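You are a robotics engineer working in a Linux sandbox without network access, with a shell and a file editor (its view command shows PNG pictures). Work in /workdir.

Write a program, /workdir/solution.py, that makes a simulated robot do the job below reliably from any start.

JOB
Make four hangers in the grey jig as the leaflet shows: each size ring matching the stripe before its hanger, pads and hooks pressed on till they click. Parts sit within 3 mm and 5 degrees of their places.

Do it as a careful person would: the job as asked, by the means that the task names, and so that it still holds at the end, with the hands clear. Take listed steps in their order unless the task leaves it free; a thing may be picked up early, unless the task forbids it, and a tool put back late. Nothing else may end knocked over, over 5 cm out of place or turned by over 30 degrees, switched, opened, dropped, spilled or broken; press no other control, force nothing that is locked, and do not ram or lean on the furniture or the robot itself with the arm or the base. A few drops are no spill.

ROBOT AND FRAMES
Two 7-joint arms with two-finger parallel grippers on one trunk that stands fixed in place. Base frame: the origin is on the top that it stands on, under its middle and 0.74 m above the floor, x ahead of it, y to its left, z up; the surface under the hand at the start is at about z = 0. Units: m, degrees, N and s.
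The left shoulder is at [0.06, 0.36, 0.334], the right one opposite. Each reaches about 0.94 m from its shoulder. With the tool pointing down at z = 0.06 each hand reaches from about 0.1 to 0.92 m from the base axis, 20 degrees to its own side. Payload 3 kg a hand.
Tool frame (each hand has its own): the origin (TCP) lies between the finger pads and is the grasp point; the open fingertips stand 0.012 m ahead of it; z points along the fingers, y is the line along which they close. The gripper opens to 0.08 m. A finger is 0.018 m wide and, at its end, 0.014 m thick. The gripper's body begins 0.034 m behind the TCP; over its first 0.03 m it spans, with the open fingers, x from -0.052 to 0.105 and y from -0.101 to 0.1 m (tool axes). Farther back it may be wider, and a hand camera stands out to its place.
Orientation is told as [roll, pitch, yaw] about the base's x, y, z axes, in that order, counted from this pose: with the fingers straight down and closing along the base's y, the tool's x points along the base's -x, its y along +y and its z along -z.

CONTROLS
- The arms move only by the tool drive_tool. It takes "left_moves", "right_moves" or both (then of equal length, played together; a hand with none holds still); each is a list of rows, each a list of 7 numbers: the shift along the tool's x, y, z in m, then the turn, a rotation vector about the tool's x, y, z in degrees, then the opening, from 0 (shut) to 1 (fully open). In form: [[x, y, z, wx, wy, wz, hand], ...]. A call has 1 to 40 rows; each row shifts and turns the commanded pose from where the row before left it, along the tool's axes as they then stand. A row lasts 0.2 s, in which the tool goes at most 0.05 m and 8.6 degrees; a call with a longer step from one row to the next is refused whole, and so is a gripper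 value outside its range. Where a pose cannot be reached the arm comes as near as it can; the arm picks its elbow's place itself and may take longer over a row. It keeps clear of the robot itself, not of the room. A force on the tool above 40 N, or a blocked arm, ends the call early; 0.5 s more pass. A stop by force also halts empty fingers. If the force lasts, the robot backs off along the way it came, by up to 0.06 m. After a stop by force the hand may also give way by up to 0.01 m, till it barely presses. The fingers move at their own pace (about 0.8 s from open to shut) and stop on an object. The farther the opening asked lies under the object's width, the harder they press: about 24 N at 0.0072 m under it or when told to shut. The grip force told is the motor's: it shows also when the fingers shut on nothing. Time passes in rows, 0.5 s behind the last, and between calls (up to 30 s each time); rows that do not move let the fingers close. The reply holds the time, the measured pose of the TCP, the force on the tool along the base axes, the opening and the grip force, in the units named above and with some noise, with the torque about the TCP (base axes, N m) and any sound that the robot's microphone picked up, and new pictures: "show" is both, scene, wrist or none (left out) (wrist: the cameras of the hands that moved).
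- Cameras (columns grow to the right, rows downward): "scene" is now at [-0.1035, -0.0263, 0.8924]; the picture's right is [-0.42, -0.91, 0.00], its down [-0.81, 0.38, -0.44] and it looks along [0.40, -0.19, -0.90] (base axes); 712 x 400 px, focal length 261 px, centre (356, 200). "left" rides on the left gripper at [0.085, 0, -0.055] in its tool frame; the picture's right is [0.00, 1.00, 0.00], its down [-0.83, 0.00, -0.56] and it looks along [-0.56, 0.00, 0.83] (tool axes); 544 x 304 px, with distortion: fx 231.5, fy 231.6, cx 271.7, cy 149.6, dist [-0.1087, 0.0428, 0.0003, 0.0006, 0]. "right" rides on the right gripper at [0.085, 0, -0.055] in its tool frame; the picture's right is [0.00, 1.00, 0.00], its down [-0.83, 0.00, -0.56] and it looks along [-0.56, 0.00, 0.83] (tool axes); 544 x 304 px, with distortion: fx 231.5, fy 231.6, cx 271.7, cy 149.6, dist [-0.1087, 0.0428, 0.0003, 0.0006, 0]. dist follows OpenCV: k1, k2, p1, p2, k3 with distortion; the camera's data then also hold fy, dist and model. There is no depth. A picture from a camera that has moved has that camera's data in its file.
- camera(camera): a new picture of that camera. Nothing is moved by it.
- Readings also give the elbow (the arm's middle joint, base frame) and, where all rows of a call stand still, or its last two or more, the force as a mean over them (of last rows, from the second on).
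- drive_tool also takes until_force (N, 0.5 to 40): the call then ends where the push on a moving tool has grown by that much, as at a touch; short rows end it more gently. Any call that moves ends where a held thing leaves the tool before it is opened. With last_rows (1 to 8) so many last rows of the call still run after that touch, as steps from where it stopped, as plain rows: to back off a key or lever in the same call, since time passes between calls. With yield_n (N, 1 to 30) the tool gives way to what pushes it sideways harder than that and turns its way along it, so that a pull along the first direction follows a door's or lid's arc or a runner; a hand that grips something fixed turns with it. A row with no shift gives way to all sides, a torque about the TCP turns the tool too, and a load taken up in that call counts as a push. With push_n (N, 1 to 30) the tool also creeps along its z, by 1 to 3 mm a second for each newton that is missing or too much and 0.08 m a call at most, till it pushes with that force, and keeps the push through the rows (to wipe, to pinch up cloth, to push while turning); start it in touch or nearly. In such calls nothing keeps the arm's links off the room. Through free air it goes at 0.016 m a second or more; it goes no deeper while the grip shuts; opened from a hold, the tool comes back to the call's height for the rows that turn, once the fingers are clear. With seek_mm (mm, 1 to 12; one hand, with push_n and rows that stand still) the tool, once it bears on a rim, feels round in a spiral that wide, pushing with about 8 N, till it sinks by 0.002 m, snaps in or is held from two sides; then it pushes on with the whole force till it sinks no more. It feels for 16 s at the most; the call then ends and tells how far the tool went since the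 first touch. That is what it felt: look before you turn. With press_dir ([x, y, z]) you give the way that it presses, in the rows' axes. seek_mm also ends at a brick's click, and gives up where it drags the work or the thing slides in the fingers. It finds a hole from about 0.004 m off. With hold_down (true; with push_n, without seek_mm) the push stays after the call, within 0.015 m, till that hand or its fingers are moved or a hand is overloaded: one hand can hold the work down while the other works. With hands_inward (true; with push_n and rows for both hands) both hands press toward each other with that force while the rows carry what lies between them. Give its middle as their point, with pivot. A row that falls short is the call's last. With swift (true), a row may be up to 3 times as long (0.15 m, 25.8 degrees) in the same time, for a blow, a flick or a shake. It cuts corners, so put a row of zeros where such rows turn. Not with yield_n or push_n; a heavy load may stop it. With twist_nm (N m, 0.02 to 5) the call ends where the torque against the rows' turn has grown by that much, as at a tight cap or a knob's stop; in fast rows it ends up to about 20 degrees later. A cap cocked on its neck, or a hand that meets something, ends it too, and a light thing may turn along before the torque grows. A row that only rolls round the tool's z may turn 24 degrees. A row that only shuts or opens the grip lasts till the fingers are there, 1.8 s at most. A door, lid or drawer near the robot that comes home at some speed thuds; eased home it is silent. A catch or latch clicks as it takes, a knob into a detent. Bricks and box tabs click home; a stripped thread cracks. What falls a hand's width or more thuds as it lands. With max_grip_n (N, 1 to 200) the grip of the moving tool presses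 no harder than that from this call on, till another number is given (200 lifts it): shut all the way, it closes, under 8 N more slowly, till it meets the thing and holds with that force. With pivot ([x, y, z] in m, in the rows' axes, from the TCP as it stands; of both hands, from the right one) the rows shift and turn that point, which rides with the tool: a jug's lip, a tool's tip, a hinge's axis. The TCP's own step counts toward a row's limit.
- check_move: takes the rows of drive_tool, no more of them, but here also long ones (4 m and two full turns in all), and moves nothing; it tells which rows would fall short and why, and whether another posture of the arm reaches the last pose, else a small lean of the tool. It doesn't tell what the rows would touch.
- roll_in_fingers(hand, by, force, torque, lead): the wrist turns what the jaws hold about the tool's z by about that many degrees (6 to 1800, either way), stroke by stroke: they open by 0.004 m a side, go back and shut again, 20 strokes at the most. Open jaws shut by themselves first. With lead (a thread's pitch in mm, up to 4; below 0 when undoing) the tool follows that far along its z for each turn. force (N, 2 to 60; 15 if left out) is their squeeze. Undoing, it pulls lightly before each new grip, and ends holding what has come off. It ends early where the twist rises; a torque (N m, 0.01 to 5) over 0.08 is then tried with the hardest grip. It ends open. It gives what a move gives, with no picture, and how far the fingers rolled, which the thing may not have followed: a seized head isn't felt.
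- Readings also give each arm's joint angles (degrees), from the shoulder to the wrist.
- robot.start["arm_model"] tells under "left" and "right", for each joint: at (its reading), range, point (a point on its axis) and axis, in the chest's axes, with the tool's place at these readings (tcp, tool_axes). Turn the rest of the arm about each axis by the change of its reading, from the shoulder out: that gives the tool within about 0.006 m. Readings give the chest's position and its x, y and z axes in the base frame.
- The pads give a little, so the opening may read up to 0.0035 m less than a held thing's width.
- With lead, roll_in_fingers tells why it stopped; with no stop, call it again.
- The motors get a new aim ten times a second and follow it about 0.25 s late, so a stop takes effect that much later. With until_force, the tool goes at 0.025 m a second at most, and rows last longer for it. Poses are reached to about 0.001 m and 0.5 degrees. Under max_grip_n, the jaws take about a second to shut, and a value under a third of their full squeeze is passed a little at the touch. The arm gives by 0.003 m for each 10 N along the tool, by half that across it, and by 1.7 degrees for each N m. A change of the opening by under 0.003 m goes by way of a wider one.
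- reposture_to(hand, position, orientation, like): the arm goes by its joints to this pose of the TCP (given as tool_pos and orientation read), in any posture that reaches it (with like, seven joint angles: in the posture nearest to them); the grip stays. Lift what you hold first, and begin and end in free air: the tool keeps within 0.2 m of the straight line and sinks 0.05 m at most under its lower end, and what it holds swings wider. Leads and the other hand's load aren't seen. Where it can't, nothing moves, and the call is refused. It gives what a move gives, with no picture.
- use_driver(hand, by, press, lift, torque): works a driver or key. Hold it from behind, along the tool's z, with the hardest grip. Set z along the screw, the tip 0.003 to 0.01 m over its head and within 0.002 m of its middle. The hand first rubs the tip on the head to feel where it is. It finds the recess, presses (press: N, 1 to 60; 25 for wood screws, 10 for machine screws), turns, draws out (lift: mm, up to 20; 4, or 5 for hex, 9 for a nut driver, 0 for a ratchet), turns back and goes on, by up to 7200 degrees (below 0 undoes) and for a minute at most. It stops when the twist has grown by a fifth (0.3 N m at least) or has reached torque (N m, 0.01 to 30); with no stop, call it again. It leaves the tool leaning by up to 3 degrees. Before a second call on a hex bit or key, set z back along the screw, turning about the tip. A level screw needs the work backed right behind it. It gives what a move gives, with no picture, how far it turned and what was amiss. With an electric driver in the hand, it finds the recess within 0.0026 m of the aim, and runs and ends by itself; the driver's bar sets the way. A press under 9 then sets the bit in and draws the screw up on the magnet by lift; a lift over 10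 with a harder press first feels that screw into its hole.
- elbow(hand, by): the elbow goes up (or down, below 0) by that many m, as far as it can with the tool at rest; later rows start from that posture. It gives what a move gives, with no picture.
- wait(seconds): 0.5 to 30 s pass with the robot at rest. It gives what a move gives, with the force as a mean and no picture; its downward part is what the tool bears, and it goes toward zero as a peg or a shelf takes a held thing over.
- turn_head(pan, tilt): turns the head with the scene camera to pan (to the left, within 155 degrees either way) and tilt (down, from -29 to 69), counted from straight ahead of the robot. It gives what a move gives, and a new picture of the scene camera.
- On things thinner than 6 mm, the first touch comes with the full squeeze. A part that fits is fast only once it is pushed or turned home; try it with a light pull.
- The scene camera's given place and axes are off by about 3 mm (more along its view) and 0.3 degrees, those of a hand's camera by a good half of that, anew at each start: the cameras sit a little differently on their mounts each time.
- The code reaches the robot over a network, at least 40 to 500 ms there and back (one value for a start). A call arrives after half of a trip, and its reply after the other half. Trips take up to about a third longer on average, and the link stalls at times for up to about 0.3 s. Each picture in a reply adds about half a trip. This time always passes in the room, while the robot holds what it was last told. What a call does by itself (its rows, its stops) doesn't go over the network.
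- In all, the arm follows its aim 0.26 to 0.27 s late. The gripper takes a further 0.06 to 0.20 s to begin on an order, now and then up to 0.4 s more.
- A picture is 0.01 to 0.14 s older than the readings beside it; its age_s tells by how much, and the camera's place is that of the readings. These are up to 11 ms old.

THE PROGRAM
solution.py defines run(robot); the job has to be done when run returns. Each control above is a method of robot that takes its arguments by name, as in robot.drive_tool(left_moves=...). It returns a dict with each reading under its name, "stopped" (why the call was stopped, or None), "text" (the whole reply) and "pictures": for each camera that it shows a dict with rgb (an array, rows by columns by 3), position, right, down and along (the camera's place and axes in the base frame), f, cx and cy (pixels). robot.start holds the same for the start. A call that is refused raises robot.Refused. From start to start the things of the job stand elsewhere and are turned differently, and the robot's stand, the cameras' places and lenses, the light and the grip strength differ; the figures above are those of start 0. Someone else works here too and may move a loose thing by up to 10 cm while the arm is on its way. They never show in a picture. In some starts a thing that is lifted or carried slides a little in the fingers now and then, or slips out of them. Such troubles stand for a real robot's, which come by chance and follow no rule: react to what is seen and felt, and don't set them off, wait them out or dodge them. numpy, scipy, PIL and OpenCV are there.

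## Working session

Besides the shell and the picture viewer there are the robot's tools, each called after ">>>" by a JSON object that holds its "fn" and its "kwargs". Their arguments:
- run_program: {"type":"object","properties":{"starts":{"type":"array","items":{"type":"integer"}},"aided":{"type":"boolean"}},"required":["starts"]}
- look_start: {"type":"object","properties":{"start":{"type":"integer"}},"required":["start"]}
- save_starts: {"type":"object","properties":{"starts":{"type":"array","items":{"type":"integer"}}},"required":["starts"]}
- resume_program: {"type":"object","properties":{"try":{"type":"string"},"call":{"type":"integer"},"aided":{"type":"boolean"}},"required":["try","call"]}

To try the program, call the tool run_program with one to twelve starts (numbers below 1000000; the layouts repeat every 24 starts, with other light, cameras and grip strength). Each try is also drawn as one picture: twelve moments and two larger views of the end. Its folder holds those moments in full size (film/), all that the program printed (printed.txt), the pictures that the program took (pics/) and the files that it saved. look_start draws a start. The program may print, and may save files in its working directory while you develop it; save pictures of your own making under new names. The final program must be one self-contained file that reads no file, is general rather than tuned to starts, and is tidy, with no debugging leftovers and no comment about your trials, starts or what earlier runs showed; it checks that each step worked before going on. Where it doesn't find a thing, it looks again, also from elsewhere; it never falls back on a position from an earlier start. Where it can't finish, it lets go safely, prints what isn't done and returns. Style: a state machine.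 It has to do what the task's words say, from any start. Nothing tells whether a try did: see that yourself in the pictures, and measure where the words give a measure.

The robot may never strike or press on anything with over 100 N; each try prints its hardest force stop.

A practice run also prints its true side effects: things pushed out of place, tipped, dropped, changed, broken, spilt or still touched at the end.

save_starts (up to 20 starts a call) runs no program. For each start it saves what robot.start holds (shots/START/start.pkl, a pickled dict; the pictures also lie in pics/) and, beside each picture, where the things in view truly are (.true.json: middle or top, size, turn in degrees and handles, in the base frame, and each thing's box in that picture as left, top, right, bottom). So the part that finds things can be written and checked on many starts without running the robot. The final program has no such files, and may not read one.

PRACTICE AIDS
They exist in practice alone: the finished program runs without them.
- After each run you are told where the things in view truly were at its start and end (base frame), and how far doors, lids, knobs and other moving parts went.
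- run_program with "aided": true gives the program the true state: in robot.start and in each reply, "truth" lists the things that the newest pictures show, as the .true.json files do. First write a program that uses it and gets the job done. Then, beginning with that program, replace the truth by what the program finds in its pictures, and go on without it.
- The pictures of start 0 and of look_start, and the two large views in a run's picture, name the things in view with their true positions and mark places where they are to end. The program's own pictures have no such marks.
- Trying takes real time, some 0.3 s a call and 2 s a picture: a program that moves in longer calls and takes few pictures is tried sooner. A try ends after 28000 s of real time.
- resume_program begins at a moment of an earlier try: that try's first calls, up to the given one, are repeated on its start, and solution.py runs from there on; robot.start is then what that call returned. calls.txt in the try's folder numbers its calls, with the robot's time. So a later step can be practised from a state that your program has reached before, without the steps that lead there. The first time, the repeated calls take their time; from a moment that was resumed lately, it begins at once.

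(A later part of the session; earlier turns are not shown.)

```bash
cd /workdir && cat src/m_arm.py
```

```text
# -------------------------------------------------------------------------------------------------------- arms

FULL_OPENING = 0.08
TRAVEL_GAP = 0.012
PARKED = np.array([-35.0, -62, 0, 150, 0, 96, 0])


class Trouble(Exception):
    """A step that did not go as planned."""


def sweep(start, goal):
    """The postures of a move by the joints, at small steps."""
    return np.linspace(start, goal, int(abs(goal - start).max() / 2.5) + 2)


class Arm:
    """One arm with its gripper and camera: it plans its own postures and paths and carries them out."""

    def __init__(self, robot, side, kinematics, world):
        self.robot, self.side, self.kinematics, self.world = robot, side, kinematics, world
        self.lens = Lens()
        self.other = None
        self.held = self.hold = self.held_width = None
        self.opening = FULL_OPENING
        self.way_back, self.barred, self.clicks = [], [], 0
        self.read(robot.start)

    def read(self, reply):
        axes = Rotation.from_euler("xyz", reply[f"{self.side}_orientation"], degrees=True).as_matrix() @ DOWN
        self.tool = pose(reply[f"{self.side}_tool_pos"], axes)
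        self.joints = np.array(reply[f"{self.side}_joint angles"], float)
        self.width, self.force = reply[f"{self.side}_width"], reply[f"{self.side}_wrist_force"]
        self.clicks += "snap" in reply.get("heard", "")
        return reply

    def look(self):
        """Takes a picture. The camera's pose tells the tool's more exactly than the readings do."""
        view = View(self.robot.camera(camera=self.side)["pictures"][self.side], self.lens)
        self.tool = view.told @ inverse(CAMERA_MOUNT)
        view.blockers.append(hand_at(self.tool, self.width, with_palm=False))
        return view

    # Planning.

    def ball_table(self, part, hold):
        if part is None:
            return BALLS
        balls = PART_BALLS[part.kind]
        return np.vstack([BALLS, np.column_stack([np.full(len(balls), 7), to_world(hold, balls[:, :3]), balls[:, 3]])])

    def gaps(self, postures, which, part=None, hold=None, beside=None):
        """The room that each posture leaves, with a part in the hand and the other arm in a given posture."""
        balls = self.kinematics.balls(postures, self.ball_table(part, hold))
        other = self.other.kinematics.balls(PARKED if beside is None else beside)
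        return np.minimum.reduce([self.world.gaps(balls[:, which], part), ball_gap(balls, other) - 2 * SELF_ROOM,
                                  ball_gap(balls[:, UPPER_BALLS], balls[:, OUTER_BALLS]) - 1.5 * SELF_ROOM,
                                  ball_gap(balls[:, FOREARM_BALLS], balls[:, HAND_BALLS]) + TRAVEL_GAP])

    def strain(self, postures):
        """A cost that grows near the joints' limits, with a low elbow, a twisted arm and a wrist bent backward."""
        limits = (12 / np.maximum(self.kinematics.slack(postures), 0.1)).sum(-1)
        bent_back = np.maximum(-postures[..., 5], 0) / 8
        return limits + bent_back + ((postures[..., [1, 2, 4]] / (70, 55, 80)) ** (2, 4, 2)).sum(-1)

    def is_easy(self, path):
        """Whether the postures of a straight move are plain and keep the links away from all things."""
        return path is not None and self.kinematics.is_plain(path).all() and self.gaps(path, LINK_BALLS).min() > TRAVEL_GAP

    def way_out(self, frames, near, part=None, hold=None):
        """The cost of straight moves through the tool frames, and the posture at the last, which lies in free air."""
        postures = self.kinematics.postures(frames[0])
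        costs = self.strain(postures) + abs(postures - near).max(1) / 120
        order = np.argsort(costs)[:60:2]
        if not len(order):
            return np.inf, None
        for index in order[self.gaps(postures[order], LINK_BALLS) > TRAVEL_GAP][:9:3]:
            path = self.kinematics.follow(postures[index], frames[1:])
            if (self.is_easy(path) and all(abs(path[-1] - barred).max() > 12 for barred in self.barred)
                    and self.gaps(path[-1], MOVING_BALLS, part, hold)[0] > TRAVEL_GAP + 0.002):
                return costs[index] + self.strain(path).max() - self.strain(path[0]), path[-1]
        return np.inf, None

    def is_clear(self, path, over_table=False):
        """Whether a path leaves room to travel. It may begin with less, and may have to keep the hand above the table."""
        places = self.kinematics.frames(path)[:, 7, :3, 3]
        if over_table:
            overhang = self.world.overhang(places)
            if overhang.max() > max(overhang[0], overhang[-1], -0.04) + 0.005:
                return False
        gaps = self.gaps(path, MOVING_BALLS, self.held, self.hold, self.other.joints)
        return (gaps >= np.minimum(TRAVEL_GAP, gaps[0] - 0.002 + 0.1 * norm(places - places[0]))).all()

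    def waypoints(self, goal, extra):
        """Postures above both ends of a journey, above its middle, drawn in toward the shoulder, and some at random."""
        ends = [self.joints, goal]
        tools = [self.kinematics.tool(end) for end in ends]
        halfway = self.kinematics.tool(np.mean(ends, 0))
        middle = pose((tools[0][:3, 3] + tools[1][:3, 3]) / 2, halfway[:3, :3])
        starts = list(zip(ends, tools)) + [(np.mean(ends, 0), middle), (np.mean(ends, 0), halfway)]
        paths = [self.kinematics.follow(joints, [shifted(tool, by)]) for joints, tool in starts
                 for by in (0.05 * Z, 0.12 * Z, 0.05 * (Z - X), 0.12 * (Z - X), -0.1 * X, -0.2 * X)]
        found = [path[-1] for path in paths if path is not None]
        found += [np.r_[end[0] + end[2], PARKED[1:6], last] for end in ends for last in (end[6], 0)] + [PARKED]
        random = np.random.default_rng(0)
        found += list(random.choice(np.array(found), extra) + random.normal(size=(extra, 7)) * (20, 15, 10, 20, 20, 20, 40))
        found = np.array([joints for joints in found if self.kinematics.is_plain(joints) and self.strain(joints) < 10])
        return found[self.gaps(found, MOVING_BALLS, self.held, self.hold, self.other.joints) > TRAVEL_GAP]

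    def route(self, goal, over_table=False, extra=0):
        if self.is_clear(sweep(self.joints, goal), over_table):
            return [goal]
        nodes = np.vstack([self.joints, goal, self.waypoints(goal, extra)])
        effort = 50 + abs(nodes[:, None] - nodes).max(2) + 0.2 * abs(nodes[:, None] - nodes).sum(2)
        queue, reached = [(0, 0, [0])], set()
        while queue:
            _, spent, trail = heapq.heappop(queue)
            last = trail[-1]
            if last in reached or len(trail) > 1 and not self.is_clear(sweep(*nodes[trail[-2:]]), over_table):
                continue
            if last == 1:
                return list(nodes[trail[1:]])
            reached.add(last)
            for node in set(range(len(nodes))) - reached:
                total = spent + effort[last, node]
                heapq.heappush(queue, (total + effort[node, 1] * (node != 1), total, trail + [node]))
        return None

    # Moving.

    def bar(self, posture, why):
        """Keeps later plans away from a posture that turned out to be of no use."""
        self.barred.append(posture)
        return Trouble(f"the {self.side} arm {why}")

    def travel(self, goal):
        """Goes to a posture through free air. A held part stays above the table where that is possible.

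        A leg that the robot does not take is halved. As a leg may end in another posture than was asked for,
        each is checked from where the arm really is. The journey ends early if a held part slips.
        """
        legs = [goal] * (abs(goal - self.joints).max() > 0.3).item()
        for count in range(40):
            if not legs or self.grip_has_changed:
                return
            if count == 0 or not self.is_clear(sweep(self.joints, legs[0])):
                legs = (self.held and self.route(goal, over_table=True)) or self.route(goal) or self.route(goal, extra=120)
            if not legs:
                break
            short = abs(legs[0] - self.joints).max() < 25
            if (short or self.is_direct(legs[0])) and self.swing(legs[0]) or short and self.slide(legs[0]):
                legs.pop(0)
            elif short:
                break
            else:
                legs.insert(0, (self.joints + legs[0]) / 2)
        raise self.bar(goal, "has no free path")

    def is_direct(self, goal):
        """Whether a move by the joints keeps the tool near the straight line, and does not tip a held part about."""
        tools = self.kinematics.frames(np.linspace(self.joints, goal, 20))[:, 7]
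        places, ups = tools[:, :3, 3], tools[:, 2, :3]
        return (norm(places - np.linspace(places[0], places[-1], 20)).max() < 0.17
                and places[:, 2].min() > places[[0, -1], 2].min() - 0.04
                and not (self.held and norm(ups - np.linspace(ups[0], ups[-1], 20)).max() > 0.15))

    def swing(self, goal):
        """A move by the joints. Returns whether the robot took it."""
        tool = self.kinematics.tool(goal)
        angles = Rotation.from_matrix(tool[:3, :3] @ DOWN).as_euler("xyz", degrees=True)
        try:
            reply = self.read(self.robot.reposture_to(hand=self.side, position=tool[:3, 3].tolist(),
                                                      orientation=angles.tolist(), like=goal.tolist()))
        except self.robot.Refused:
            return False
        if reply["stopped"]:
            raise Trouble(reply["stopped"])
        return True

    def slide(self, goal):
        """A straight move in place of a short one by the joints. Returns whether it could be made."""
        frames = [self.kinematics.tool(goal)]
        path = self.kinematics.follow(self.joints, frames)
        possible = path is not None and self.is_clear(path) and self.can_glide(frames)
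        if possible:
            self.glide(frames)
        return possible

    def park(self):
        if abs(self.joints - PARKED).max() > 5:
            self.travel(PARKED)

    def rows(self, frames, steps):
        rows, here = [], self.tool
        for frame, step in zip(frames, np.broadcast_to(steps, len(frames))):
            shift, rotation = frame[:3, 3] - here[:3, 3], spin_of(inverse(here) @ frame)
            count = min(int(max(norm(shift) / step, np.degrees(norm(rotation)) / 8)) + 1, 40 // len(frames))
            for k in range(count):
                axes = here[:3, :3] @ spin(rotation * k / count)
                rows.append([*(shift @ axes / count), *(np.degrees(rotation) / count), self.opening / FULL_OPENING])
            here = frame
        return np.array(rows).tolist()

    def drive(self, rows, **options):
        try:
            return self.read(self.robot.drive_tool(**{f"{self.side}_moves": rows}, **options))
        except self.robot.Refused as refusal:
            raise Trouble(f"a move of the {self.side} hand was refused: {refusal}") from refusal

    def can_glide(self, frames):
        return "every row is in reach" in self.robot.check_move(**{f"{self.side}_moves": self.rows(frames, 0.03)})

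    def glide(self, frames, step=0.03):
        """Straight moves through free air."""
        reply = self.drive(self.rows(frames, step))
        if reply["stopped"] or norm(self.tool[:3, 3] - frames[-1][:3, 3]) > 0.015:
            raise Trouble(reply["stopped"] or f"the {self.side} hand fell short")

    def withdraw(self):
        """Goes back out to free air the way that the hand came in."""
        frames, self.way_back = [frame for frame in self.way_back if frame[2, 3] > self.tool[2, 3] + MM], []
        if frames:
            self.glide(frames, 0.02)

    def feel(self, frames, force, steps=0.005):
        """Slow straight moves that end at a touch. Returns whether the hand got all the way."""
        self.drive(self.rows(frames, steps), until_force=force)
        return norm(self.tool[:3, 3] - frames[-1][:3, 3]) < 0.003

    def ease_to(self, frame):
        """A slow straight move, slower still at its end, on which nothing is meant to be touched."""
        for force in (4, 3):
            gap = frame[:3, 3] - self.tool[:3, 3]
            if self.feel([shifted(frame, -unit(gap) * min(norm(gap), 0.004)), frame], force, (force * 0.0012, 0.0015)):
                return
        if norm(self.tool[:3, 3] - frame[:3, 3]) > 0.005:
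            raise Trouble(f"the {self.side} hand met something")

    def stay(self, count=1, **options):
        return self.drive([[0, 0, 0, 0, 0, 0, self.opening / FULL_OPENING]] * count, **options)

    def set_fingers(self, opening, force=200):
        self.opening = min(opening, FULL_OPENING)
        self.stay(max_grip_n=force)

    def load(self):
        """The weight on the hand; a high one is measured again over some time."""
        if self.force[2] < -1.5:
            self.read(self.robot.wait(seconds=1))
        return -self.force[2]

    def take(self, part, hold):
        self.held, self.hold, self.held_width = part, hold, self.width

    def let_go(self, opening):
        self.set_fingers(opening)
        self.held = None

    @property
    def grip_has_changed(self):
        return self.held is not None and abs(self.width - self.held_width) > 0.0025

    def aim(self, target, distance, unlike=(), yaws=range(0, 360, 30), pitches=(0, 17, 34, 55), hidden_by=()):
        """The cost and posture of the best view of a target from another side than the given views."""
        best = (np.inf, None)
        options = []
        marks = target + 0.008 * np.vstack([X, -X, Y, -Y, Z])
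        for yaw, pitch in itertools.product(yaws, pitches):
            tool = pose(target, tool_axes(yaw, pitch)) @ pose(-to_world(CAMERA_MOUNT, distance * Z))
            eye = (tool @ CAMERA_MOUNT)[:3, 3]
            apart = min([angle_between(eye - target, view.eye - target) for view in unlike], default=90)
            hidden = np.any([thing.hides(eye, marks) for thing in hidden_by], axis=0).mean()
            cost = max(0, 45 - apart) / 5 + 20 * hidden + max(0, 30 - angle_between(eye - target, Z)) / 20
            options.append((cost, norm(spin_of(inverse(self.tool) @ tool)), tool))
        for cost, turning, tool in sorted(options, key=lambda option: option[0] + option[1] / 3):
            if cost + turning / 3 + 2 > best[0]:
                break
            effort, posture = self.way_out([tool], self.joints)
            best = min(best, (cost + effort, posture), key=lambda option: option[0])
        return best

    def view(self, target, distances, **wishes):
        """Takes a picture of a target from a good place, if there is one: a list of one view or none."""
        for _ in range(3):
            best = (np.inf, None)
            for distance in distances:
                if best[0] > 8:
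                    best = min(best, self.aim(target, distance, **wishes), key=lambda option: option[0])
            if best[1] is None:
                break
            with suppress(Trouble):
                self.travel(best[1])
                return [self.look()]
        return []
```

```bash
cd /workdir && cat src/n_plan.py src/f_world.py
```

```text
# ------------------------------------------------------------------------------------------------ grasp planning

PITCHES = (0, -12, 12, -24, 24, -31, -35, 35, 44, 52, 57, 60)
STEEPEST = 56
CARRY_HEIGHT = 0.085
EASY_APPROACH = 1.7
ROUGH_LEEWAY = {"pad": 0.007, "ring": 0.0055, "hook": 0.001}
TIP_ROOM = 0.0022

# The turns (degrees) that a part may have in its seat, each with its cost.
TURNS_IN_SEAT = {"body": {0: 0, 180: 3}, "pad": {0: 0, 180: 0}, "ring": dict.fromkeys(range(0, 360, 30), 0), "hook": {0: 0}}


@dataclass(eq=False)
class Seat:
    """The place of one part, in the jig or on a body there."""
    label: str
    name: tuple
    frame: np.ndarray
    part: Thing = None


@dataclass
class Grasp:
    """The frames of tool and part, the point gripped and the part's width there. A rough grasp may turn the part."""
    cost: float
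    tool: np.ndarray
    frame: np.ndarray
    point: np.ndarray
    width: float
    rough: bool

    @property
    def hold(self):
        return inverse(self.tool) @ self.frame

    @property
    def slant(self):
        return angle_between(-self.tool[:3, 2], self.frame[:3, 2])

    @property
    def can_seat(self):
        return self.slant < STEEPEST and not self.rough


@dataclass
class Approach:
    """Tool frames from a contact out to free air, the opening of the empty hand, and the posture at the outer end."""
    cost: float
    frames: list
    opening: float
    posture: np.ndarray
    seat: Seat = None


def grips(part):
    """Where a part can be gripped, in its own frame: cost, point, closing line, width, and whether only roughly."""
    level_lines = [turn(Z, angle)[:, 0] @ part.frame[:3, :3] for angle in range(0, 180, 10)]
    diameters = list(unit(np.cross(Z, level_lines))) if abs(part.tilt - 90) > 30 else []
    if abs(part.tilt - 90) < 85:
        diameters += [turn(Z, angle) @ unit(np.cross(Z, part.frame[2, :3])) for angle in (0, -10, 10)]
    found = {"body": [(0, 55, Y, 12), (3, 76, X, 8)],
             "pad": [(0, 11, Y, 20.6), (1, 11, X, 40), (2, 9, Z, 18)],
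             "ring": [(0, 6, line, 22) for line in diameters] + [(2, 6, Z, 12)],
             "hook": [(0, 61, Y, 5.4), (1, 67, Y, 5.4)] + [(2, 12, line, 15.6) for line in diameters]}[part.kind]
    for cost, height, line, width in found:
        yield cost, height * MM * Z, line, width * MM, False
    if part.kind == "body":
        for side in (-1, 1):
            yield 5, np.array([side * 0.05, 0, 0.0336]), turn(Y, side * 26.4) @ Z, 0.0245, False
    else:
        point = part.shape.middle + 0.003 * part.frame[2, :3]
        if part.kind == "hook":
            point = (0.063 if part.tilt < 60 else 0.05) * Z
        between = part.shape.points[norm(part.shape.points - point) < 0.026]
        for line in level_lines:
            yield 5, point, line, 2 * abs((between - point) @ line).max(), True


def grasps(part):
    """Ways to take a part, the best first. The fingertips stay above its foot, both as it lies and when set upright."""
    found = []
    corners = to_world(part.frame, part.shape.corners)
    sides_up = [part.frame] + [part.frame @ pose(2 * part.shape.middle, turn(X, 180))] * (part.kind == "ring")
    for (cost, point, line, width, rough), side in itertools.product(grips(part), (1, -1)):
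        point, line = to_world(part.frame, point), side * part.frame[:3, :3] @ line
        if abs(line[2]) > 0.7:
            continue
        ahead = unit(np.cross(line, -Z))
        straight = np.column_stack([ahead, line, np.cross(ahead, line)])
        inward = -part.frame[:3, 2] @ straight
        for pitch in PITCHES + (np.degrees(np.arctan(inward[0] / (inward[2] + 1e-9))),) * (2 < part.tilt < 178):
            axes = straight @ turn(Y, pitch)
            frame = min(sides_up, key=lambda option: option[:3, 2] @ axes[:, 2])
            lean, slant = angle_between(-axes[:, 2], Z), angle_between(-axes[:, 2], frame[:3, 2])
            place = point.copy()
            for up in [Z] + [frame[:3, 2]] * (slant < STEEPEST and not rough):
                tips = place @ up + (FINGERTIP @ axes.T @ up).min()
                place += up * max(0, (corners @ up).min() + TIP_ROOM - tips)
            if lean < STEEPEST + 5 * rough:
                wobbly = width < 0.006 and slant < 10
                price = cost + wobbly + (lean / 40) ** 2 + (min(slant, STEEPEST) / 35) ** 2
                found.append(Grasp(price, pose(place, axes), frame, point, width, rough))
    return sorted(found, key=lambda grasp: grasp.cost)


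def eased(grasp, things, leeway):
    """The grasp, shifted within the finger pads as little as gives the hand room; or None."""
    ahead = unit(grasp.tool[:3, 0] * (1, 1, 0))
    shifts = np.array([aside * ahead + lift * Z for aside in range(-20, 21, 2) for lift in (0, 2, 4.5, 7, 8.5)]) * MM
    across, _, deep = to_local(grasp.tool, grasp.point - shifts).T
    costs = norm(shifts) / 0.005 + 400 * (np.maximum(deep - 0.009, 0) + np.maximum(abs(across) - 0.006, 0))
    usable = np.maximum(abs(across) - 0.0085, deep - 0.0115) < leeway
    points = to_world(grasp.tool, hand_at(grasp.tool, grasp.width + 0.005).shape.corners)
    for thing in things:
        if usable.any():
            usable[usable] = thing.distance(points + shifts[usable, None]).min(1) > thing.margin
    while usable.any():
        index = np.where(usable, costs, np.inf).argmin()
        hand = hand_at(shifted(grasp.tool, shifts[index]), grasp.width + 0.005)
        lack = next((lack for lack in (thing.margin - hand.gap(thing) for thing in things) if lack > 0), None)
        if lack is None:
            return replace(grasp, cost=grasp.cost + costs[index], tool=hand.frame)
        usable &= norm(shifts - shifts[index]) > 2 * lack
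    return None


def passes(mover, frames, things, touching=False):
    """Whether a thing that rides on the tool keeps clear of others. One that starts in touch must only come no nearer."""
    places = [place for a, b in zip(frames, frames[1:])
              for place in np.linspace(a[:3, 3], b[:3, 3], int(norm(b[:3, 3] - a[:3, 3]) / 0.012) + 2)]
    for thing in things:
        least, safe_till = None, -1
        for place in places:
            gone = norm(place - places[0])
            if gone > safe_till:
                gap = replace(mover, frame=shifted(mover.frame, place - places[0])).gap(thing)
                if least is None:
                    least = min(gap - 1.5 * MM, thing.margin) if touching else thing.margin
                if gap < least:
                    return False
                safe_till = gone + 0.7 * (gap - least)
    return True


def hover_above(arm, world, part, there, hold, frame, way):
    """The lowest tool frame above another from which the hand can travel, with the part or leaving it there."""
    balls = arm.ball_table(part, hold)[HAND_BALLS]
    lowest = max(CARRY_HEIGHT - replace(part, frame=frame @ hold).bottom, 0.005)
    for rise in (0, 0.015, 0.035, 0.06, 0.09, 0.12):
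        hover = shifted(frame, (lowest + rise) * way / way[2])
        centres = to_world(hover, balls[:, 1:4])
        beside_part = (there.distance(centres) - balls[:, 4])[:len(BALLS[HAND_BALLS])]
        if min(world.gaps(np.column_stack([centres, balls[:, 4]]), part), beside_part.min()) > TRAVEL_GAP + 0.004:
            return hover
    return None


def approach(arm, world, part, grasp, tool, near, seat=None):
    """A way between free air and a tool frame, both for the empty hand and for the hand with the part; or None."""
    there = replace(part, frame=tool @ grasp.hold, margin=MM)
    things = world.near(tool[:3, 3], 0.2, part)
    bounds = things + world.keep_outs + [there]
    if not (len(arm.kinematics.postures(tool)) and passes(hand_at(tool, grasp.width + 0.005), [tool, tool], bounds)):
        return None
    up, back = unit(Z - tool[:3, 1] * tool[2, 1]), -tool[:3, 2]
    ways = [(up, Z)] + [(back, then) for then in (Z, back + Z, back) if angle_between(up, back) > 5]
    outward = (tool[:3, 3] - arm.kinematics.shoulder) * (X + Y)
    ways += [(up, Z + unit(outward) / 2)] * (norm(outward) < 0.3).item()
    for first, then in [(seat.frame[:3, 2], Z)] if seat else ways:
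        frames = [tool, shifted(tool, 0.035 * first)]
        frames.append(hover_above(arm, world, part, there, grasp.hold, frames[1], then))
        if frames[2] is None or not passes(there, frames, [t for t in things if not (seat and t.gap(there) < MM)], True):
            continue
        effort, posture = arm.way_out(frames, near, part, grasp.hold)
        for cost, play in ((0, 0.008), (0.7, 0.0045), (1, 0.019), (2, 0.0025)) if posture is not None else ():
            opening = grasp.width + 2 * play
            if opening < FULL_OPENING and passes(hand_at(tool, opening), frames, bounds):
                return Approach(cost + effort / 3, frames, opening, posture, seat)
    return None


def seat_goals(part, grasp, seats):
    """Tool frames, with their cost and seat, that put a held part into one of the seats."""
    return [(cost + 0.1 * rank, seat.frame @ pose(axes=turn(Z, yaw)) @ inverse(grasp.hold), seat)
            for rank, seat in enumerate(seats) for yaw, cost in TURNS_IN_SEAT[part.kind].items() if grasp.can_seat]


def spot_goals(part, grasp, spots):
    """Tool frames, with their cost, that set a held part down on one of the spots, as near to upright as may be."""
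    found = []
    steady = not grasp.rough or part.tilt < 10
    for stance in [grasp.hold[:3, :3].T] * (grasp.slant < STEEPEST) + [tool_axes(0, pitch) for pitch in (0, -33, -36, 25, 50)]:
        held = replace(part, frame=pose(axes=stance) @ grasp.hold)
        height = -min(held.bottom, hand_at(pose(axes=stance), grasp.width + 0.016, False).bottom - 1.2 * MM)
        fall = height + held.bottom
        if part.kind in ("pad", "ring"):
            cost = held.tilt / 20 + 3 * (held.tilt > 30)
        else:
            cost = held.tilt / 4 if steady and held.tilt < 10 and fall < MM else 9 + (1 - abs(held.frame[2, 1])) * 20
        tools = about_z(np.radians(range(0, 360, 45))) @ pose(height * Z - held.middle * (X + Y), stance)
        found += [(cost + fall / 0.004 + rank / 2, tool, None) for rank, spot in enumerate(spots) for tool in pose(spot) @ tools]
    return found


def plan_picking(arm, world, part, grasp):
    """The eased grasp and its approach, or None."""
    grasp = eased(grasp, world.near(grasp.point, 0.2, part) + world.keep_outs, grasp.rough and ROUGH_LEEWAY[part.kind])
    picking = grasp and approach(arm, world, part, grasp, grasp.tool, arm.joints)
    return picking and (grasp, picking)


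def can_take_again(arm, world, part):
    """Whether a part that is set down so can then be taken in a way that suits its seat."""
    part = settled(part, world)
    suited = [grasp for grasp in grasps(part) if grasp.slant < 46 and not grasp.rough][:2]
    return any(plan_picking(hand, world, part, grasp) for grasp in suited for hand in (arm, arm.other))


def plan_placing(arm, world, part, grasp, goals, near, limit=np.inf):
    """The cheapest approach that brings a held part to one of the goals; or None."""
    here = arm.kinematics.tool(near)
    options = [(cost + norm(spin_of(inverse(here) @ tool)) / 5, tool, seat) for cost, tool, seat in goals]
    best = None
    roomy = ((cost, tool, seat) for cost, tool, seat in sorted(options, key=lambda option: option[0])
             if seat or world.without(part).has_room_for(replace(part, frame=tool @ grasp.hold)))
    for cost, tool, seat in itertools.islice(roomy, 32):
        if cost + EASY_APPROACH > limit:
            break
        placing = approach(arm, world, part, grasp, tool, near, seat)
        if placing and cost + placing.cost < limit:
            if not seat and not can_take_again(arm, world.without(part), replace(part, frame=tool @ grasp.hold)):
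                cost += 8
            if cost + placing.cost < limit:
                best = replace(placing, cost=cost + placing.cost)
                limit = best.cost
    return best


def plan_transfer(arms, world, part, goals_for):
    """The arm, the grasp and the two approaches that bring a part to one of its goals most easily; or None."""
    best, limit, patience = None, 40, 12
    options = [(grasp.cost + min((goal[0] for goal in goals_for(grasp)), default=np.inf), grasp) for grasp in grasps(part)]
    for least, planned in sorted(options, key=lambda option: option[0]):
        for rank, arm in enumerate(arms):
            taken = patience > 0 and least + rank + 2 * EASY_APPROACH < limit and plan_picking(arm, world, part, planned)
            if taken:
                grasp, picking = taken
                spent = grasp.cost + rank + picking.cost
                placing = plan_placing(arm, world, part, grasp, goals_for(grasp), picking.posture, limit - spent)
                patience -= 1 if best else 0.3
                if placing:
                    best, limit = (arm, grasp, picking, placing), spent + placing.cost
    return best


def in_the_way(arms, world, part, goals_for):
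    """The loose parts that hinder a transfer: a list for its start and one for its end."""
    loose = [other for other in world.parts if not other.fitted and other is not part]
    plan = plan_transfer(arms, world.without(*loose), part, goals_for)
    if not plan:
        return [], []
    _, grasp, *ways = plan
    return [[other for other in loose
             if not (passes(hand_at(way.frames[0], way.opening), way.frames, [other])
                     and passes(replace(part, frame=way.frames[0] @ grasp.hold), way.frames, [other], True))]
            for way in ways]


# ------------------------------------------------------------------------------------------ the model of the room

KIT = {("body", ""): 4, ("pad", ""): 8, ("hook", ""): 4, **{("ring", colour): 1 for colour in HUES}}


class World:
    """All that the robot has to keep clear of."""

    def __init__(self, shoulders):
        self.mounts = [Thing("post", POST, pose(), 0.003)]
        self.mounts += [Thing("column", COLUMN, pose((x, y, 0))) for x, y, _ in shoulders]
        self.keep_outs = [Thing("keep-out", KEEP_OUT, pose((x, y, 0)), 0) for x, y, _ in shoulders]
        self.table = Thing("table", TABLE, pose(), 0.001)
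        self.jig = None
        self.room, self.boards, self.parts = [], [], []

    def set_jig(self, frame):
        self.jig = Thing("jig", JIG, frame, 0.001)
        self.room = [Thing("leaflet", LEAFLET, frame, 0.008), Thing("boxes", BOXES, frame, 0.0015),
                     Thing("clothes", CLOTHES, frame, 0.003)]
        self.room += [Thing("wall", shape, frame, 0.01) for shape in (WALLS, SHELF, RAIL)]

    @property
    def supports(self):
        return [self.table] + self.boards + ([self.jig] if self.jig else [])

    def missing(self, name):
        """How many such parts of the kit have not been found."""
        return KIT[name] - sum(part.name == name for part in self.parts)

    def without(self, *parts):
        world = copy.copy(self)
        world.parts = [part for part in self.parts if part not in parts]
        return world

    def things(self, *left_out):
        return [thing for thing in self.mounts + self.supports + self.room + self.parts if thing not in left_out]

    def near(self, point, reach, *left_out):
        distances = {thing: thing.distance(point) for thing in self.things(*left_out)}
        return sorted((thing for thing in distances if distances[thing] < reach), key=distances.get)

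    def screens(self, point, *left_out):
        """The things that may hide a place from a camera."""
        return [thing for thing in self.near(point, 0.16, *left_out)
                if thing.kind not in ("table", "wall", "clothes", "leaflet")]

    def gaps(self, balls, *left_out):
        """For each row of balls, the least gap to a thing."""
        flat = balls.reshape(-1, 4)
        gaps = np.full(len(flat), 0.05)
        for thing in self.things(*left_out):
            local = to_local(thing.frame, flat[:, :3])
            radii = flat[:, 3] + SELF_ROOM * (thing.kind == "column")
            close = (abs(local - thing.shape.middle) - thing.shape.half).max(1) - radii < gaps
            if close.any():
                gaps[close] = np.minimum(gaps[close], thing.shape.distance(local[close]) - radii[close])
        return gaps.reshape(balls.shape[:-1]).min(-1)

    def overhang(self, points, far_side=True):
        """How far points lie outside the free part of the table top; negative within it."""
        flat = to_local(self.jig.frame, points)[..., :2]
        return np.maximum(TABLE_SPAN[0] - flat, flat - TABLE_SPAN[1] - (not far_side, 0)).max(-1)

    def floor(self, points):
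        """The heights of the supports under points."""
        above, below = 100 * Z, points * (1, 1, 0)
        return 100 * (1 - np.min([thing.shape.entry(to_local(thing.frame, above), to_local(thing.frame, below))[0]
                                  for thing in self.supports], axis=0))

    def has_room_for(self, part):
        """Whether a part that is set down so is wholly on one level of the table and apart from other things."""
        corners = to_world(part.frame, part.shape.corners[::3])
        return (self.overhang(corners).max() < -0.02 and np.ptp(self.floor(corners)) < MM
                and all(part.gap(thing) > 0.008 for thing in self.near(part.middle, 0.16, *self.supports)))

    def free_spots(self, part):
        """Level places with the most room round them, not far from a part."""
        xs, ys = (np.arange(low + 0.07, high - 0.07, 0.02) for low, high in TABLE_SPAN.T)
        spots = to_world(self.jig.frame, [(x, y, 0) for x in xs for y in ys])
        spots[:, 2] = self.floor(spots)
        level = spots[:, 2] < 0.01
        for offset in lathe([(14, 0), (28, 0), (min(part.shape.radius / MM + 12, 50), 0)], 10):
            level &= abs(self.floor(spots + offset) - spots[:, 2]) < MM
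        spots = spots[level]
        rooms = [thing.distance(spots + 0.015 * Z) / (0.13 if thing.top[2] > 0.035 else 0.06)
                 for thing in self.things(part, *self.supports)]
        rooms += [mount.distance(spots + 0.1 * Z) / 0.25 for mount in self.mounts if mount.kind == "column"]
        costs = norm(spots - part.middle) - np.minimum(np.min(rooms, axis=0), 1)
        chosen = []
        for spot in spots[np.argsort(costs)]:
            if len(chosen) < (6 if part.kind == "body" else 3) and all(norm(spot - other) > 0.15 for other in chosen):
                chosen.append(spot)
        return chosen
```

```bash
cd /workdir && cat src/i_parts.py src/c_shapes.py
```

```text
# --------------------------------------------------------------------------------------------- finding the parts

PERHAPS, SURE = 0.28, 0.45
RING_TINTS = {"yellow": (55, 0.35, 9), "red": (0, 0.35, 12), "green": (122, 0.2, 30), "blue": (-140, 0.3, 25)}

# The point by which a part shows on a map of the table, and its turns about x and y when it rests level or leans.
ANCHORS = {"body": (0, 0, 0.035), "pad": (0, 0, 0.009), "ring": (0, 0, 0.006), "hook": (0, 0, 0.011)}
REST_TILTS = {"body": (0, 90, -90), "pad": (0, 0, 0, 90, -90, 180), "ring": (0, 180), "hook": (0, 96, -96)}
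RESTS = {kind: [(tilt, 0) for tilt in tilts] for kind, tilts in REST_TILTS.items()}
LEANS = {"body": [(tilt, 0) for tilt in (20, 50, 80, 100, -20, -50, -80, -100)],
         "pad": [(0, 0), (0, 20), (22, 0), (45, 0), (0, 90)],
         "ring": [(20, 0), (35, 0), (60, 0), (90, 0)],
         "hook": [(side * tilt, 0) for side in (-1, 1) for tilt in (103, 87, 75, 62, 48, 33)]}


def looks(view, kind, colour=""):
    """Two images for a kind of part: how much (0 to 1) each pixel has its tint, and a cue that falls across its outline."""
    if (kind, colour) not in view.memory:
        chroma = view.chroma
        strength, light = norm(chroma), np.log(view.smooth + 8).mean(2)
        if kind == "ring":
            tint = tinted(chroma, *RING_TINTS[colour])
            along, across = np.moveaxis(chroma @ turn(Z, RING_TINTS[colour][0])[:2, :2], -1, 0)
            cue = 0.3 * tint + 0.5 * np.maximum(along - abs(across), -0.4) - 0.3 * light
        elif kind == "body":
            tint = ramp(strength, 0.25, 0.12) * ramp(light - np.percentile(light, 80), -0.3, 0)
            cue = light - np.maximum(strength, 0.05)
        else:
            shade = cv2.morphologyEx(light, cv2.MORPH_BLACKHAT, np.ones((45, 45), np.uint8))
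            bluish = tinted(chroma, -140, 0.06, 35) * ramp(strength, 0.3, 0.22) * (kind == "pad")
            tint = np.maximum(bluish, ramp(shade, 0.3, 0.9) * ramp(strength, 0.45, 0.25) * (0.6 if kind == "pad" else 1))
            cue = 0.4 * bluish - 0.8 * np.maximum(chroma @ (0.77, 0.64), 0) - light
        view.memory[kind, colour] = [np.where(view.free, image, np.nan).astype(np.float32) for image in (tint, cue)]
    return view.memory[kind, colour]


@lru_cache(maxsize=None)
def outlines(kind, count=40):
    """For directions all round a part, evenly spaced points of its outline with their outward normals."""
    shape = SHAPES[kind]
    heights, angles = np.linspace(-0.995, 0.995, 200), np.arange(200) * np.pi * (3 - np.sqrt(5))
    radii = np.sqrt(1 - heights ** 2)
    directions = np.column_stack([radii * np.cos(angles), radii * np.sin(angles), heights])
    tables = []
    for direction in directions:
        rim = (shape.face_a @ direction > 0) != (shape.face_b @ direction > 0)
        across = np.cross(shape.tangent[rim], direction)
        normals = unit(across) * np.sign((across * (shape.face_a + shape.face_b)[rim]).sum(1))[:, None]
        outside = np.isinf(shape.entry(10 * direction, shape.edge[rim] + 0.5 * MM * normals)[0])
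        run = np.cumsum(norm(across) * shape.length[rim] * outside)
        chosen = np.searchsorted(run, (np.arange(count) + 0.5) / count * run[-1])
        tables.append((shape.edge[rim][chosen], normals[chosen]))
    return directions, np.array(tables, np.float32)


def outline_scores(kind, colour, frames, views, gap):
    """For many poses near one place, how clearly the cue falls across the part's outline in each view."""
    directions, tables = outlines(kind)
    middle = (frames[:, :3, :3] @ SHAPES[kind].middle + frames[:, :3, 3]).mean(0)
    scores = []
    for view in views:
        table = tables[(unit(view.eye - middle) @ frames[:, :3, :3] @ directions.T).argmax(1)]
        reach = np.float32(max(gap, 1.2 * norm(view.eye - middle) / view.focus[0]))
        points = np.concatenate([table[:, 0] - reach * table[:, 1], table[:, 0] + reach * table[:, 1]], axis=1)
        seen = (inverse(view.frame) @ frames).astype(np.float32)
        pixels = view.pixels(*np.moveaxis(seen[:, :3, :3] @ points.transpose(0, 2, 1) + seen[:, :3, 3:], 1, 0))
        inner, outer = np.split(sample(looks(view, kind, colour)[1], pixels), 2, axis=1)
        falls = np.nan_to_num((inner - outer) / (abs(inner - outer) + 0.12))
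        scores.append(np.maximum(falls, -0.3 * falls if kind == "pad" else -1).mean(1))
    return np.array(scores)


def scatter(frames, pivot, shift, turn_deg, random):
    """Shifts and turns frames at random about a point of their own."""
    moved = frames.copy()
    turns = Rotation.from_rotvec(random.normal(size=(len(frames), 3)) * np.radians(turn_deg)).as_matrix()
    moved[:, :3, :3] = turns @ frames[:, :3, :3]
    moved[:, :3, 3] += (frames - moved)[:, :3, :3] @ pivot + random.normal(size=(len(frames), 3)) * shift
    return moved


def likely_poses(kind, colour, place, views, floors, level):
    """A random search, from coarse to fine, for the poses near a place whose outline fits the pictures best."""
    random, shape = np.random.default_rng(0), SHAPES[kind]
    count = {"body": 6000, "pad": 700, "ring": 300, "hook": 2500}[kind]
    angles = np.column_stack([random.choice((RESTS if level else LEANS)[kind], count), random.uniform(0, 360, count)])
    frames = np.tile(np.eye(4), (count, 1, 1))
    frames[:, :3, :3] = Rotation.from_euler("xyz", angles, degrees=True).as_matrix()
    frames[:, :3, 3] = place - frames[:, :3, :3] @ ANCHORS[kind]
    frames[:, 2, 3] = random.choice(floors, count) - (frames[:, 2, :3] @ shape.corners.T).min(1)
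    shifts, turns = (X + Y, Z) if level else (X + Y + Z,) * 2
    frames = scatter(frames, shape.middle, (0.012 if kind == "body" else 0.004) * shifts * (1, 1, 0.4), 0, random)
    scores = outline_scores(kind, colour, frames, views, 0.005 if kind == "body" else 0.0028).mean(0)
    for keep, size in ((24, 2.5), (16, 2), (14, 1.5), (12, 1.1), (10, 0.8), (8, 0.5)):
        parents = frames[np.argsort(-scores)[:keep]]
        brood = scatter(np.repeat(parents, 25, 0), shape.middle, 0.7 * size * MM * shifts,
                        np.degrees(size * MM / min(shape.radius, 0.05)) * turns, random)
        brood[::25] = parents
        scores = outline_scores(kind, colour, brood, views, size * MM).mean(0).reshape(keep, 25)
        frames, scores = brood.reshape(keep, 25, 4, 4)[np.arange(keep), scores.argmax(1)], scores.max(1)
        if scores.max() < 0.22:
            return []
    return list(frames[np.argsort(-scores)[:2 if level else 6]])


def certainty(part, views, screens):
    """How well (0 to 1) the pictures show such a part at its pose: its tint, and its edges in all directions."""
    found, weakest, tinged, total = 0.0, 0.0, 0.0, 20.0
    for view in views:
        edges = visible_edges(view, part, screens)
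        if len(edges.points):
            tint, cue = looks(view, part.kind, part.colour)
            offsets, clear = find_edges(view, edges, 2)
            inner, outer = (edges.pixels + side * edges.normals for side in (-1.5, 1.5))
            mask = view.outline([part])
            on_outline = sample(mask, outer + edges.normals / 2) == 0
            falls = ramp(np.nan_to_num(sample(cue, inner) - sample(cue, outer)), -0.04, 0.1)
            lengths = edges.lengths * np.where(on_outline, 1, 0.7)
            borne_out = lengths * clear * np.exp(-(offsets / 1.6) ** 2) * np.where(on_outline, 0.5 + 0.5 * falls, 1)
            across = (edges.normals @ lathe([(1 / MM, 0)], 16)[:8, :2].T) ** 4
            found += borne_out.sum()
            weakest += lengths.sum() * (borne_out @ across / (lengths @ across + 1)).min()
            tinged += lengths.sum() * np.nan_to_num(tint[mask > 0]).mean()
            total += lengths.sum()
    return float(np.sqrt(found * weakest) / total * ramp(tinged / total, -0.05, 0.12))


def ribbing(pad, views):
    """How strongly the pictures show ribs on the face that is taken for a pad's top; None if none sees that face."""
    face = to_world(pad.frame, box(np.arange(-18, 18, 0.5), range(-6, 7), (17.5,)))
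    strengths = []
    for view in views:
        if angle_between(view.eye - pad.middle, pad.frame[:3, 2]) < 72 and view.shows(face).all():
            ribs = np.log(sample(view.rgb, view.project(face)).reshape(6, 2 * RIB_PITCH, -1).mean(2) + 8)
            waves = np.fft.rfft(ribs - np.linspace(0, 1, 2 * RIB_PITCH) * np.gradient(ribs.mean(1))[:, None])[:, 1:3]
            strengths.append(norm(np.median(np.hstack([waves.real, waves.imag]), 0)) / (2 * RIB_PITCH))
    return max(strengths, default=None)


def best_views(place, views, screens, count=4):
    """The nearest views, from different sides, that show a place."""
    marks = place + 0.01 * np.vstack([X, -X, Y, -Y, Z, 0 * Z])
    merits = {view: view.shows(marks, screens).mean() ** 2 / norm(view.eye - place) for view in views}
    chosen = []
    while len(chosen) < count and merits and max(merits.values()) > 0.8:
        best = max(merits, key=merits.get)
        chosen.append(best)
        merits = {view: merit * (0.6 + 0.4 * ramp(angle_between(view.eye - place, best.eye - place), 0, 30))
                  for view, merit in merits.items() if view is not best}
    return chosen


def right_way_up(pad, views, screens):
    """A pad's outline is much the same on each of its four long faces; its channel and its ribs tell them apart."""
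    def merit(guess):
        ribs = ribbing(guess, views)
        return (certainty(guess, views, screens) + 0.04 * (guess.tilt < 45)
                + (0 if ribs is None else np.interp(ribs, (0.003, 0.014, 0.03), (-0.04, 0.1, 0.2))))

    middle = pose(pad.shape.middle)
    return max((replace(pad, frame=pad.frame @ middle @ pose(axes=turn(X, roll)) @ inverse(middle))
                for roll in (0, 90, 180, 270)), key=merit)


def settled(part, world):
    """The part as it comes to rest when it is let go just above a level place."""
    up = max((part.frame[:3, :3] @ turn(X, tilt)[2] for tilt in REST_TILTS[part.kind]), key=lambda up: up[2])
    tipping = pose(part.middle, turn(unit(np.cross(up, Z)), angle_between(up, Z))) @ pose(-part.middle)
    part = replace(part, frame=tipping @ part.frame)
    return replace(part, frame=shifted(part.frame, (world.floor(part.middle[None])[0] - part.bottom) * Z))


def judge(part, views, world, level):
    """Fits a guess to the pictures and rates it. It has to rest on something, and likelier does so level."""
    screens = world.screens(part.middle)
    fit(part, views, screens, reaches=(3, 2, 1.5, 1), **(ON_THE_LEVEL if level else {}))
    if not level:
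        rest = settled(part, world)
        points, moved = (to_world(thing.frame, part.shape.points) for thing in (rest, part))
        feet = points[points[:, 2] < rest.bottom + 2 * MM]
        if (norm(points - moved).max() < 0.0045 and norm(spin_of(inverse(rest.frame) @ part.frame)) < 0.14
                and np.mean(abs(world.floor(feet) - rest.bottom) < MM) > 0.9):
            return judge(rest, views, world, level=True)
    gap = min(part.gap(thing) for thing in world.near(part.middle, 0.2))
    part.certainty = certainty(part, views, screens) * float(ramp(abs(gap), 0.012, 0.002)) * (1 if level else 0.92)
    if not level:
        part.frame = shifted(part.frame, np.clip(-min(map(part.gap, world.supports)), 0, 0.003) * Z)
    return part


def seen_in_hand(part, tool, view, slides):
    """A held part as the hand's camera shows it: it may have swung, and have slid down by one of the given lengths."""
    down = unit(tool[:3, 1] * tool[2, 1] - Z)
    about = pose(tool[:3, 3], np.column_stack([np.cross(tool[:3, 1], down), tool[:3, 1], down]))
    guesses = [replace(part, frame=shifted(part.frame, slide * down)) for slide in slides]
    for guess in guesses:
        fit(guess, [view], reaches=(5, 3, 2, 1.5, 1), shift_mm=(0.5, 0.2, 0.5), turn_deg=(3, 2, 0.5), about=about)
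    return max(guesses, key=lambda guess: edge_support(guess, [view], creases=True))


def presence(part, views, world):
    """How well (0 to 1) the pictures show a part just where it is meant to be."""
    seen, screens = replace(part), world.screens(part.middle, part)
    fit(seen, views, screens, reaches=(2, 1.5, 1), shift_mm=0.5, turn_deg=0.5)
    return edge_support(seen, views, screens, creases=True) * (norm(seen.middle - part.middle) < 0.003)


def identify(kind, colour, place, views, world):
    """The parts of a kind that fit the pictures best near a place."""
    views = best_views(place, views, world.screens(place))
    floors = world.floor(place + 0.012 * np.array([X, Y, -X, -Y]))
    parts = []
    for level in (True, False):
        if len(views) > 1 and not any(part.certainty > 0.72 for part in parts):
            parts += [judge(Thing(kind, SHAPES[kind], frame, colour=colour), views, world, level)
                      for frame in likely_poses(kind, colour, place, views[:3], floors, level)]
    return parts


def spots(kinds, views, world, low, high):
    """Places in a part of the table where two views agree that something has a part's tint, the clearest first."""
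    grids = np.array([to_world(world.jig.frame, ground_grid(low, high, z)) for z in (0.008, 0.014, 0.02, 0.027)])
    votes = {kind: [] for kind in kinds}
    for grid in grids:
        pixels = [view.project(grid) for view in views]
        for view, seen_at in zip(views, pixels):
            behind = view.eye + (grid - view.eye) * view.eye[2] / (view.eye[2] - grid[0, 0, 2])
            seen_at[world.overhang(behind, far_side=False) > -0.004] = -1
        for kind in kinds:
            maps = np.array([sample(looks(view, *kind)[0] + 1, seen_at) - 1 for view, seen_at in zip(views, pixels)])
            seen = maps >= 0
            maps[~seen] = 0
            agreed = np.sqrt(np.sort(maps, axis=0)[-2] * maps.sum(0) / np.maximum(seen.sum(0), 1))
            votes[kind].append(cv2.GaussianBlur(agreed, (0, 0), 1.6) - cv2.GaussianBlur(agreed, (0, 0), 6))
    found = []
    for kind, levels in votes.items():
        vote, level = np.max(levels, 0), np.argmax(levels, 0)
        peaks = np.nonzero((vote == cv2.dilate(vote, np.ones((7, 7), np.uint8))) & (vote > 0.16))
        found += [(vote[i, j], kind, grids[level[i, j], i, j]) for i, j in zip(*peaks)]
    return [(kind, place) for _, kind, place in sorted(found, key=lambda spot: -spot[0])
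            if min(mount.distance(place) for mount in world.mounts) > -0.005]


def admit(guesses, views, world, enough=PERHAPS):
    """Adds the surest guesses to the world, as far as the kit has such parts."""
    for guess in sorted(guesses, key=lambda part: -part.certainty):
        least = SURE if guess.kind != "body" and world.jig.distance(guess.middle) < 0.012 else enough
        if (guess.certainty > least and world.missing(guess.name) and world.overhang(guess.middle) < 0
                and not any(guess.overlaps(part) for part in world.parts)):
            if guess.kind == "pad":
                screens = world.screens(guess.middle)
                guess = right_way_up(guess, best_views(guess.middle, views, screens, 6), screens)
            world.parts.append(guess)


def update_parts(world, views, around=None, reach=0.12):
    """Replaces what is known of the loose parts, on the whole table or round a place, by what the views show."""
    low, high = TABLE_SPAN
    expected = [part for part in world.parts if not part.fitted]
    if around is None:
        expected += [Thing("body", SHAPES["body"], board.frame @ slot)
                     for board in world.boards if board.kind == "rack" for slot in RACK_SLOTS]
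    else:
        middle = to_local(world.jig.frame, around)[:2]
        low, high = np.maximum(low, middle - reach), np.minimum(high, middle + reach)
        expected = [part for part in expected if norm(part.middle - around) < reach]
    sights = {part: best_views(part.top, views, world.screens(part.middle, part)) for part in expected}
    in_sight = [part for part in expected if len(sights[part]) > 1]
    guesses = []
    for part in in_sight:
        others = world.without(*(known for known in world.parts if known.overlaps(part)))
        guesses += [judge(replace(part), sights[part], others, level) for level in {part.tilt < 0.1, False}]
    world.parts = [part for part in world.parts if part not in in_sight]
    admit([guess for guess in guesses if guess.kind == "body"], views, world, 0.22)
    for name, place in spots([name for name in KIT if world.missing(name)], views, world, low, high):
        if not any(part.distance(place) < 0.002 for part in world.parts + [g for g in guesses if g.certainty > 0.62]):
            guesses += identify(*name, place, views, world)
    admit(guesses, views, world)


# ------------------------------------------------------------------------- the kit, the station and the hand (mm)

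def mirrored(outlines):
    return [[(side * x, z) for x, z in outline] for outline in outlines for side in (-1, 1)]


BODY_OUTLINES = [[(0, 34), (30, 30), (30, 56), (14, 62), (0, 62)],
                 [(30, 30), (60, 15), (60, 42.4), (40, 52.2), (30, 56)],
                 [(60, 15), (78.5, 8), (78.5, 33), (60, 42.4)],
                 [(78.5, 8), (100, 0), (121.5, 0), (121.5, 28), (78.5, 28)],
                 [(121.5, 0), (128, 0), (130, 4), (130, 20), (126, 30), (122, 32), (121.5, 28)]]
HOOK_WIRE = [(0, 21), (0, 27.2), (14.2, 40.8), (16.9, 48.5), (15.8, 56.1), (11.3, 62.8), (4.8, 66.5), (-2.7, 67),
             (-9.5, 64.3), (-14.7, 58.8), (-17, 51.4), (-16, 44.3)]
PAD_TOP = np.vstack([box((-20, 20), (-10.3, 10.3), (10,)), box((-20, 20), (-10, 10), (17,))])
RIB_PITCH = 6
RING_RIM = lathe([(11, 0), (11, 12), (4.6, 0), (4.6, 12)], 24).reshape(4, 24, 3)

SHAPES = {
    "body": Shape([slab(outline, 6) for outline in mirrored(BODY_OUTLINES)]
                  + [lathe([(4, 61), (4, 85), (3.4, 86)], 12)], 4),
    "pad": Shape([PAD_TOP] + [box((-20, 20), (7.3 * side, 10.3 * side), (0, 10)) for side in (-1, 1)], 2.5),
    "ring": Shape([RING_RIM[:, np.arange(k, k + 3) % 24].reshape(-1, 3) for k in range(0, 24, 2)], 2.5),
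    "hook": Shape([lathe([(7.8, 0), (7.8, 17), (4, 22)], 16)] + wire(HOOK_WIRE, 2.7), 2.5),
}
PART_BALLS = {
    "body": np.array([(x, 0, 50 - 0.33 * abs(x), 24) for x in range(-120, 121, 24)] + [(0, 0, 74, 14)]) * MM,
    "pad": np.array([(-10, 0, 9, 17), (10, 0, 9, 17)]) * MM,
    "ring": np.array([(0, 0, 6, 13)]) * MM,
    "hook": np.array([(0, 0, 12, 15), (0, 0, 50, 22)]) * MM,
}

# Places on a body. A hook in its place lies in the body's plane, its tip to the left as on the leaflet.
PAD_SEATS = [pose((x, 0, 0.018)) for x in (-0.1, 0.1)]
RING_SEAT = pose((0, 0, 0.062))
HOOK_SEAT = pose((0, 0, 0.074))
ACROSS = turn(Z, -90)

# The jig's frame lies on the table under its middle; x runs from each stripe to its slot.
SLOT_X = (np.arange(4) - 1.5) * 0.056
STRIPE_X = SLOT_X - 0.016
STRIPE_Z = 0.0124
STRIPES = Shape([box((-7, 7), (-50, 50), (-0.1, 0)) + (x, 0, STRIPE_Z) for x in STRIPE_X], 5)
JIG_SLOTS = [pose((x, 0, 0.012), ACROSS) for x in SLOT_X]
JIG_BLOCKS = [(-104, -90.5), (-77.5, -34.5), (-21.5, 21.5), (34.5, 77.5), (90.5, 104)]
JIG = Shape([box((-108, 108), (-140, 140), (0, 12))]
            + [box(xs, (95 * side, 131 * side), (12, 22)) for xs in JIG_BLOCKS for side in (-1, 1)]
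            + [box((-104, 104), (131 * side, 139 * side), (12, 22)) for side in (-1, 1)], 8)

BOARD_TOP = 0.008
RACK_SLOTS = [pose((x, 0, BOARD_TOP), ACROSS) for x in (-0.043, 0.001, 0.045, 0.089)]
RACK_BLOCKS = [(-63, -51), (-36, -7), (8, 37), (52, 81), (96, 109)]
RACK = Shape([box((-125, 125), (-140, 140), (0, 8))]
             + [box(xs, (95 * side, 132 * side), (8, 16)) for xs in RACK_BLOCKS for side in (-1, 1)]
             + [box((-63, 109), (132 * side, 138 * side), (8, 16)) for side in (-1, 1)], 8)
BOARD = Shape([box((-110, 110), (-140, 140), (0, 8))]
              + [lathe([(3.8, 8), (3.8, 20)], 8) + (0.068, y, 0) for y in (-0.102, -0.034, 0.034, 0.102)], 8)

# The table top and the room round it, in the jig's frame.
TABLE_SPAN = np.array([(-0.385, -0.6), (0.16, 0.6)])
TABLE = Shape([box((-900, 900), (-1300, 1300), (-200, 0))], 500)
CLUTTER = Shape([box((-385, 165), (-600, 600), (0, 90))], 500)
LEAFLET = Shape([slab([(158, 0), (307, 262), (370, 262), (370, 0)], 235)], 10)
BOXES = Shape([box((160, 365), (237 * side, 602 * side), (0, 60)) for side in (-1, 1)], 8)
CLOTHES = Shape([slab([(172, 60), (221, 125), (360, 125), (360, 60)], 172) + (0, 0.42 * side, 0)
                 for side in (-1, 1)], 12)
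WALLS = Shape([box((360, 600), (-1300, 1300), (0, 1500)), box((-900, 600), (-1300, -1150), (0, 1500))], 500)
SHELF = Shape([slab([(115, 715), (370, 585), (370, 1300), (115, 1300)], 1300)], 500)
RAIL = Shape([box((30, 125), (615, 1300), (0, 850))], 500)

# The robot's fixed parts: the head's post, and an arm's column. Round its arms it insists on extra room.
POST = Shape([lathe([(52, 0), (52, 48), (40, 72)], 12), box((-110, 82), (-26, 26), (68, 116))]
             + wire([(-20, 100), (-150, 950)], 32), 8)
COLUMN = Shape([np.vstack([lathe([(74, 0), (74, 25), (60, 140)], 12), box((-155, -30), (-90, 90), (0, 25))]),
                lathe([(58, 140), (58, 333)], 12)], 10)
KEEP_OUT = Shape([lathe([(106, 45), (106, 333)], 32)], 40)
SELF_ROOM = 0.024

FINGERTIP = box((-9, 9), (0,), (12,))
PALM = [np.vstack([box((-15, 15), (-98, 98), (-34,)), box((-22, 22), (-104, 104), (-48, -125))]),
        box((-31, 31), (-50, 50), (-105, -50)),
        box((-53, -31), (-20, 20), (-84, -48)),
        slab([(75, -64), (95, -51), (109, -71), (89, -85)], 14),
        slab([(30, -100), (30, -89), (82, -70), (85, -80)], 8),
        lathe([(46, -180), (46, -105)], 10)]


@lru_cache(maxsize=None)
def hand_shape(opening_mm, with_palm=True):
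    half = opening_mm / 2
    fingers = []
    for side in (-1, 1):
        fingers.append(box((-9, 9), (side * half, side * (half + 14)), (-6, 12)))
        fingers.append(np.vstack([box((-9, 9), (side * (half + 8), side * (half + 14)), (-6,)),
                                  box((-11, 11), (side * (half + 8), side * (half + 27)), (-22, -34))]))
    return Shape(fingers + (PALM if with_palm else []), 6)


def hand_at(frame, opening, with_palm=True):
    return Thing("hand", hand_shape(round(opening / MM), with_palm), frame)


# The hand camera's place and axes (right, down, along) in the tool's frame.
CAMERA_MOUNT = pose((0.0851, 0, -0.0556), np.column_stack([Y, turn(Y, -34.2) @ -X, turn(Y, -34.2) @ Z]))
```

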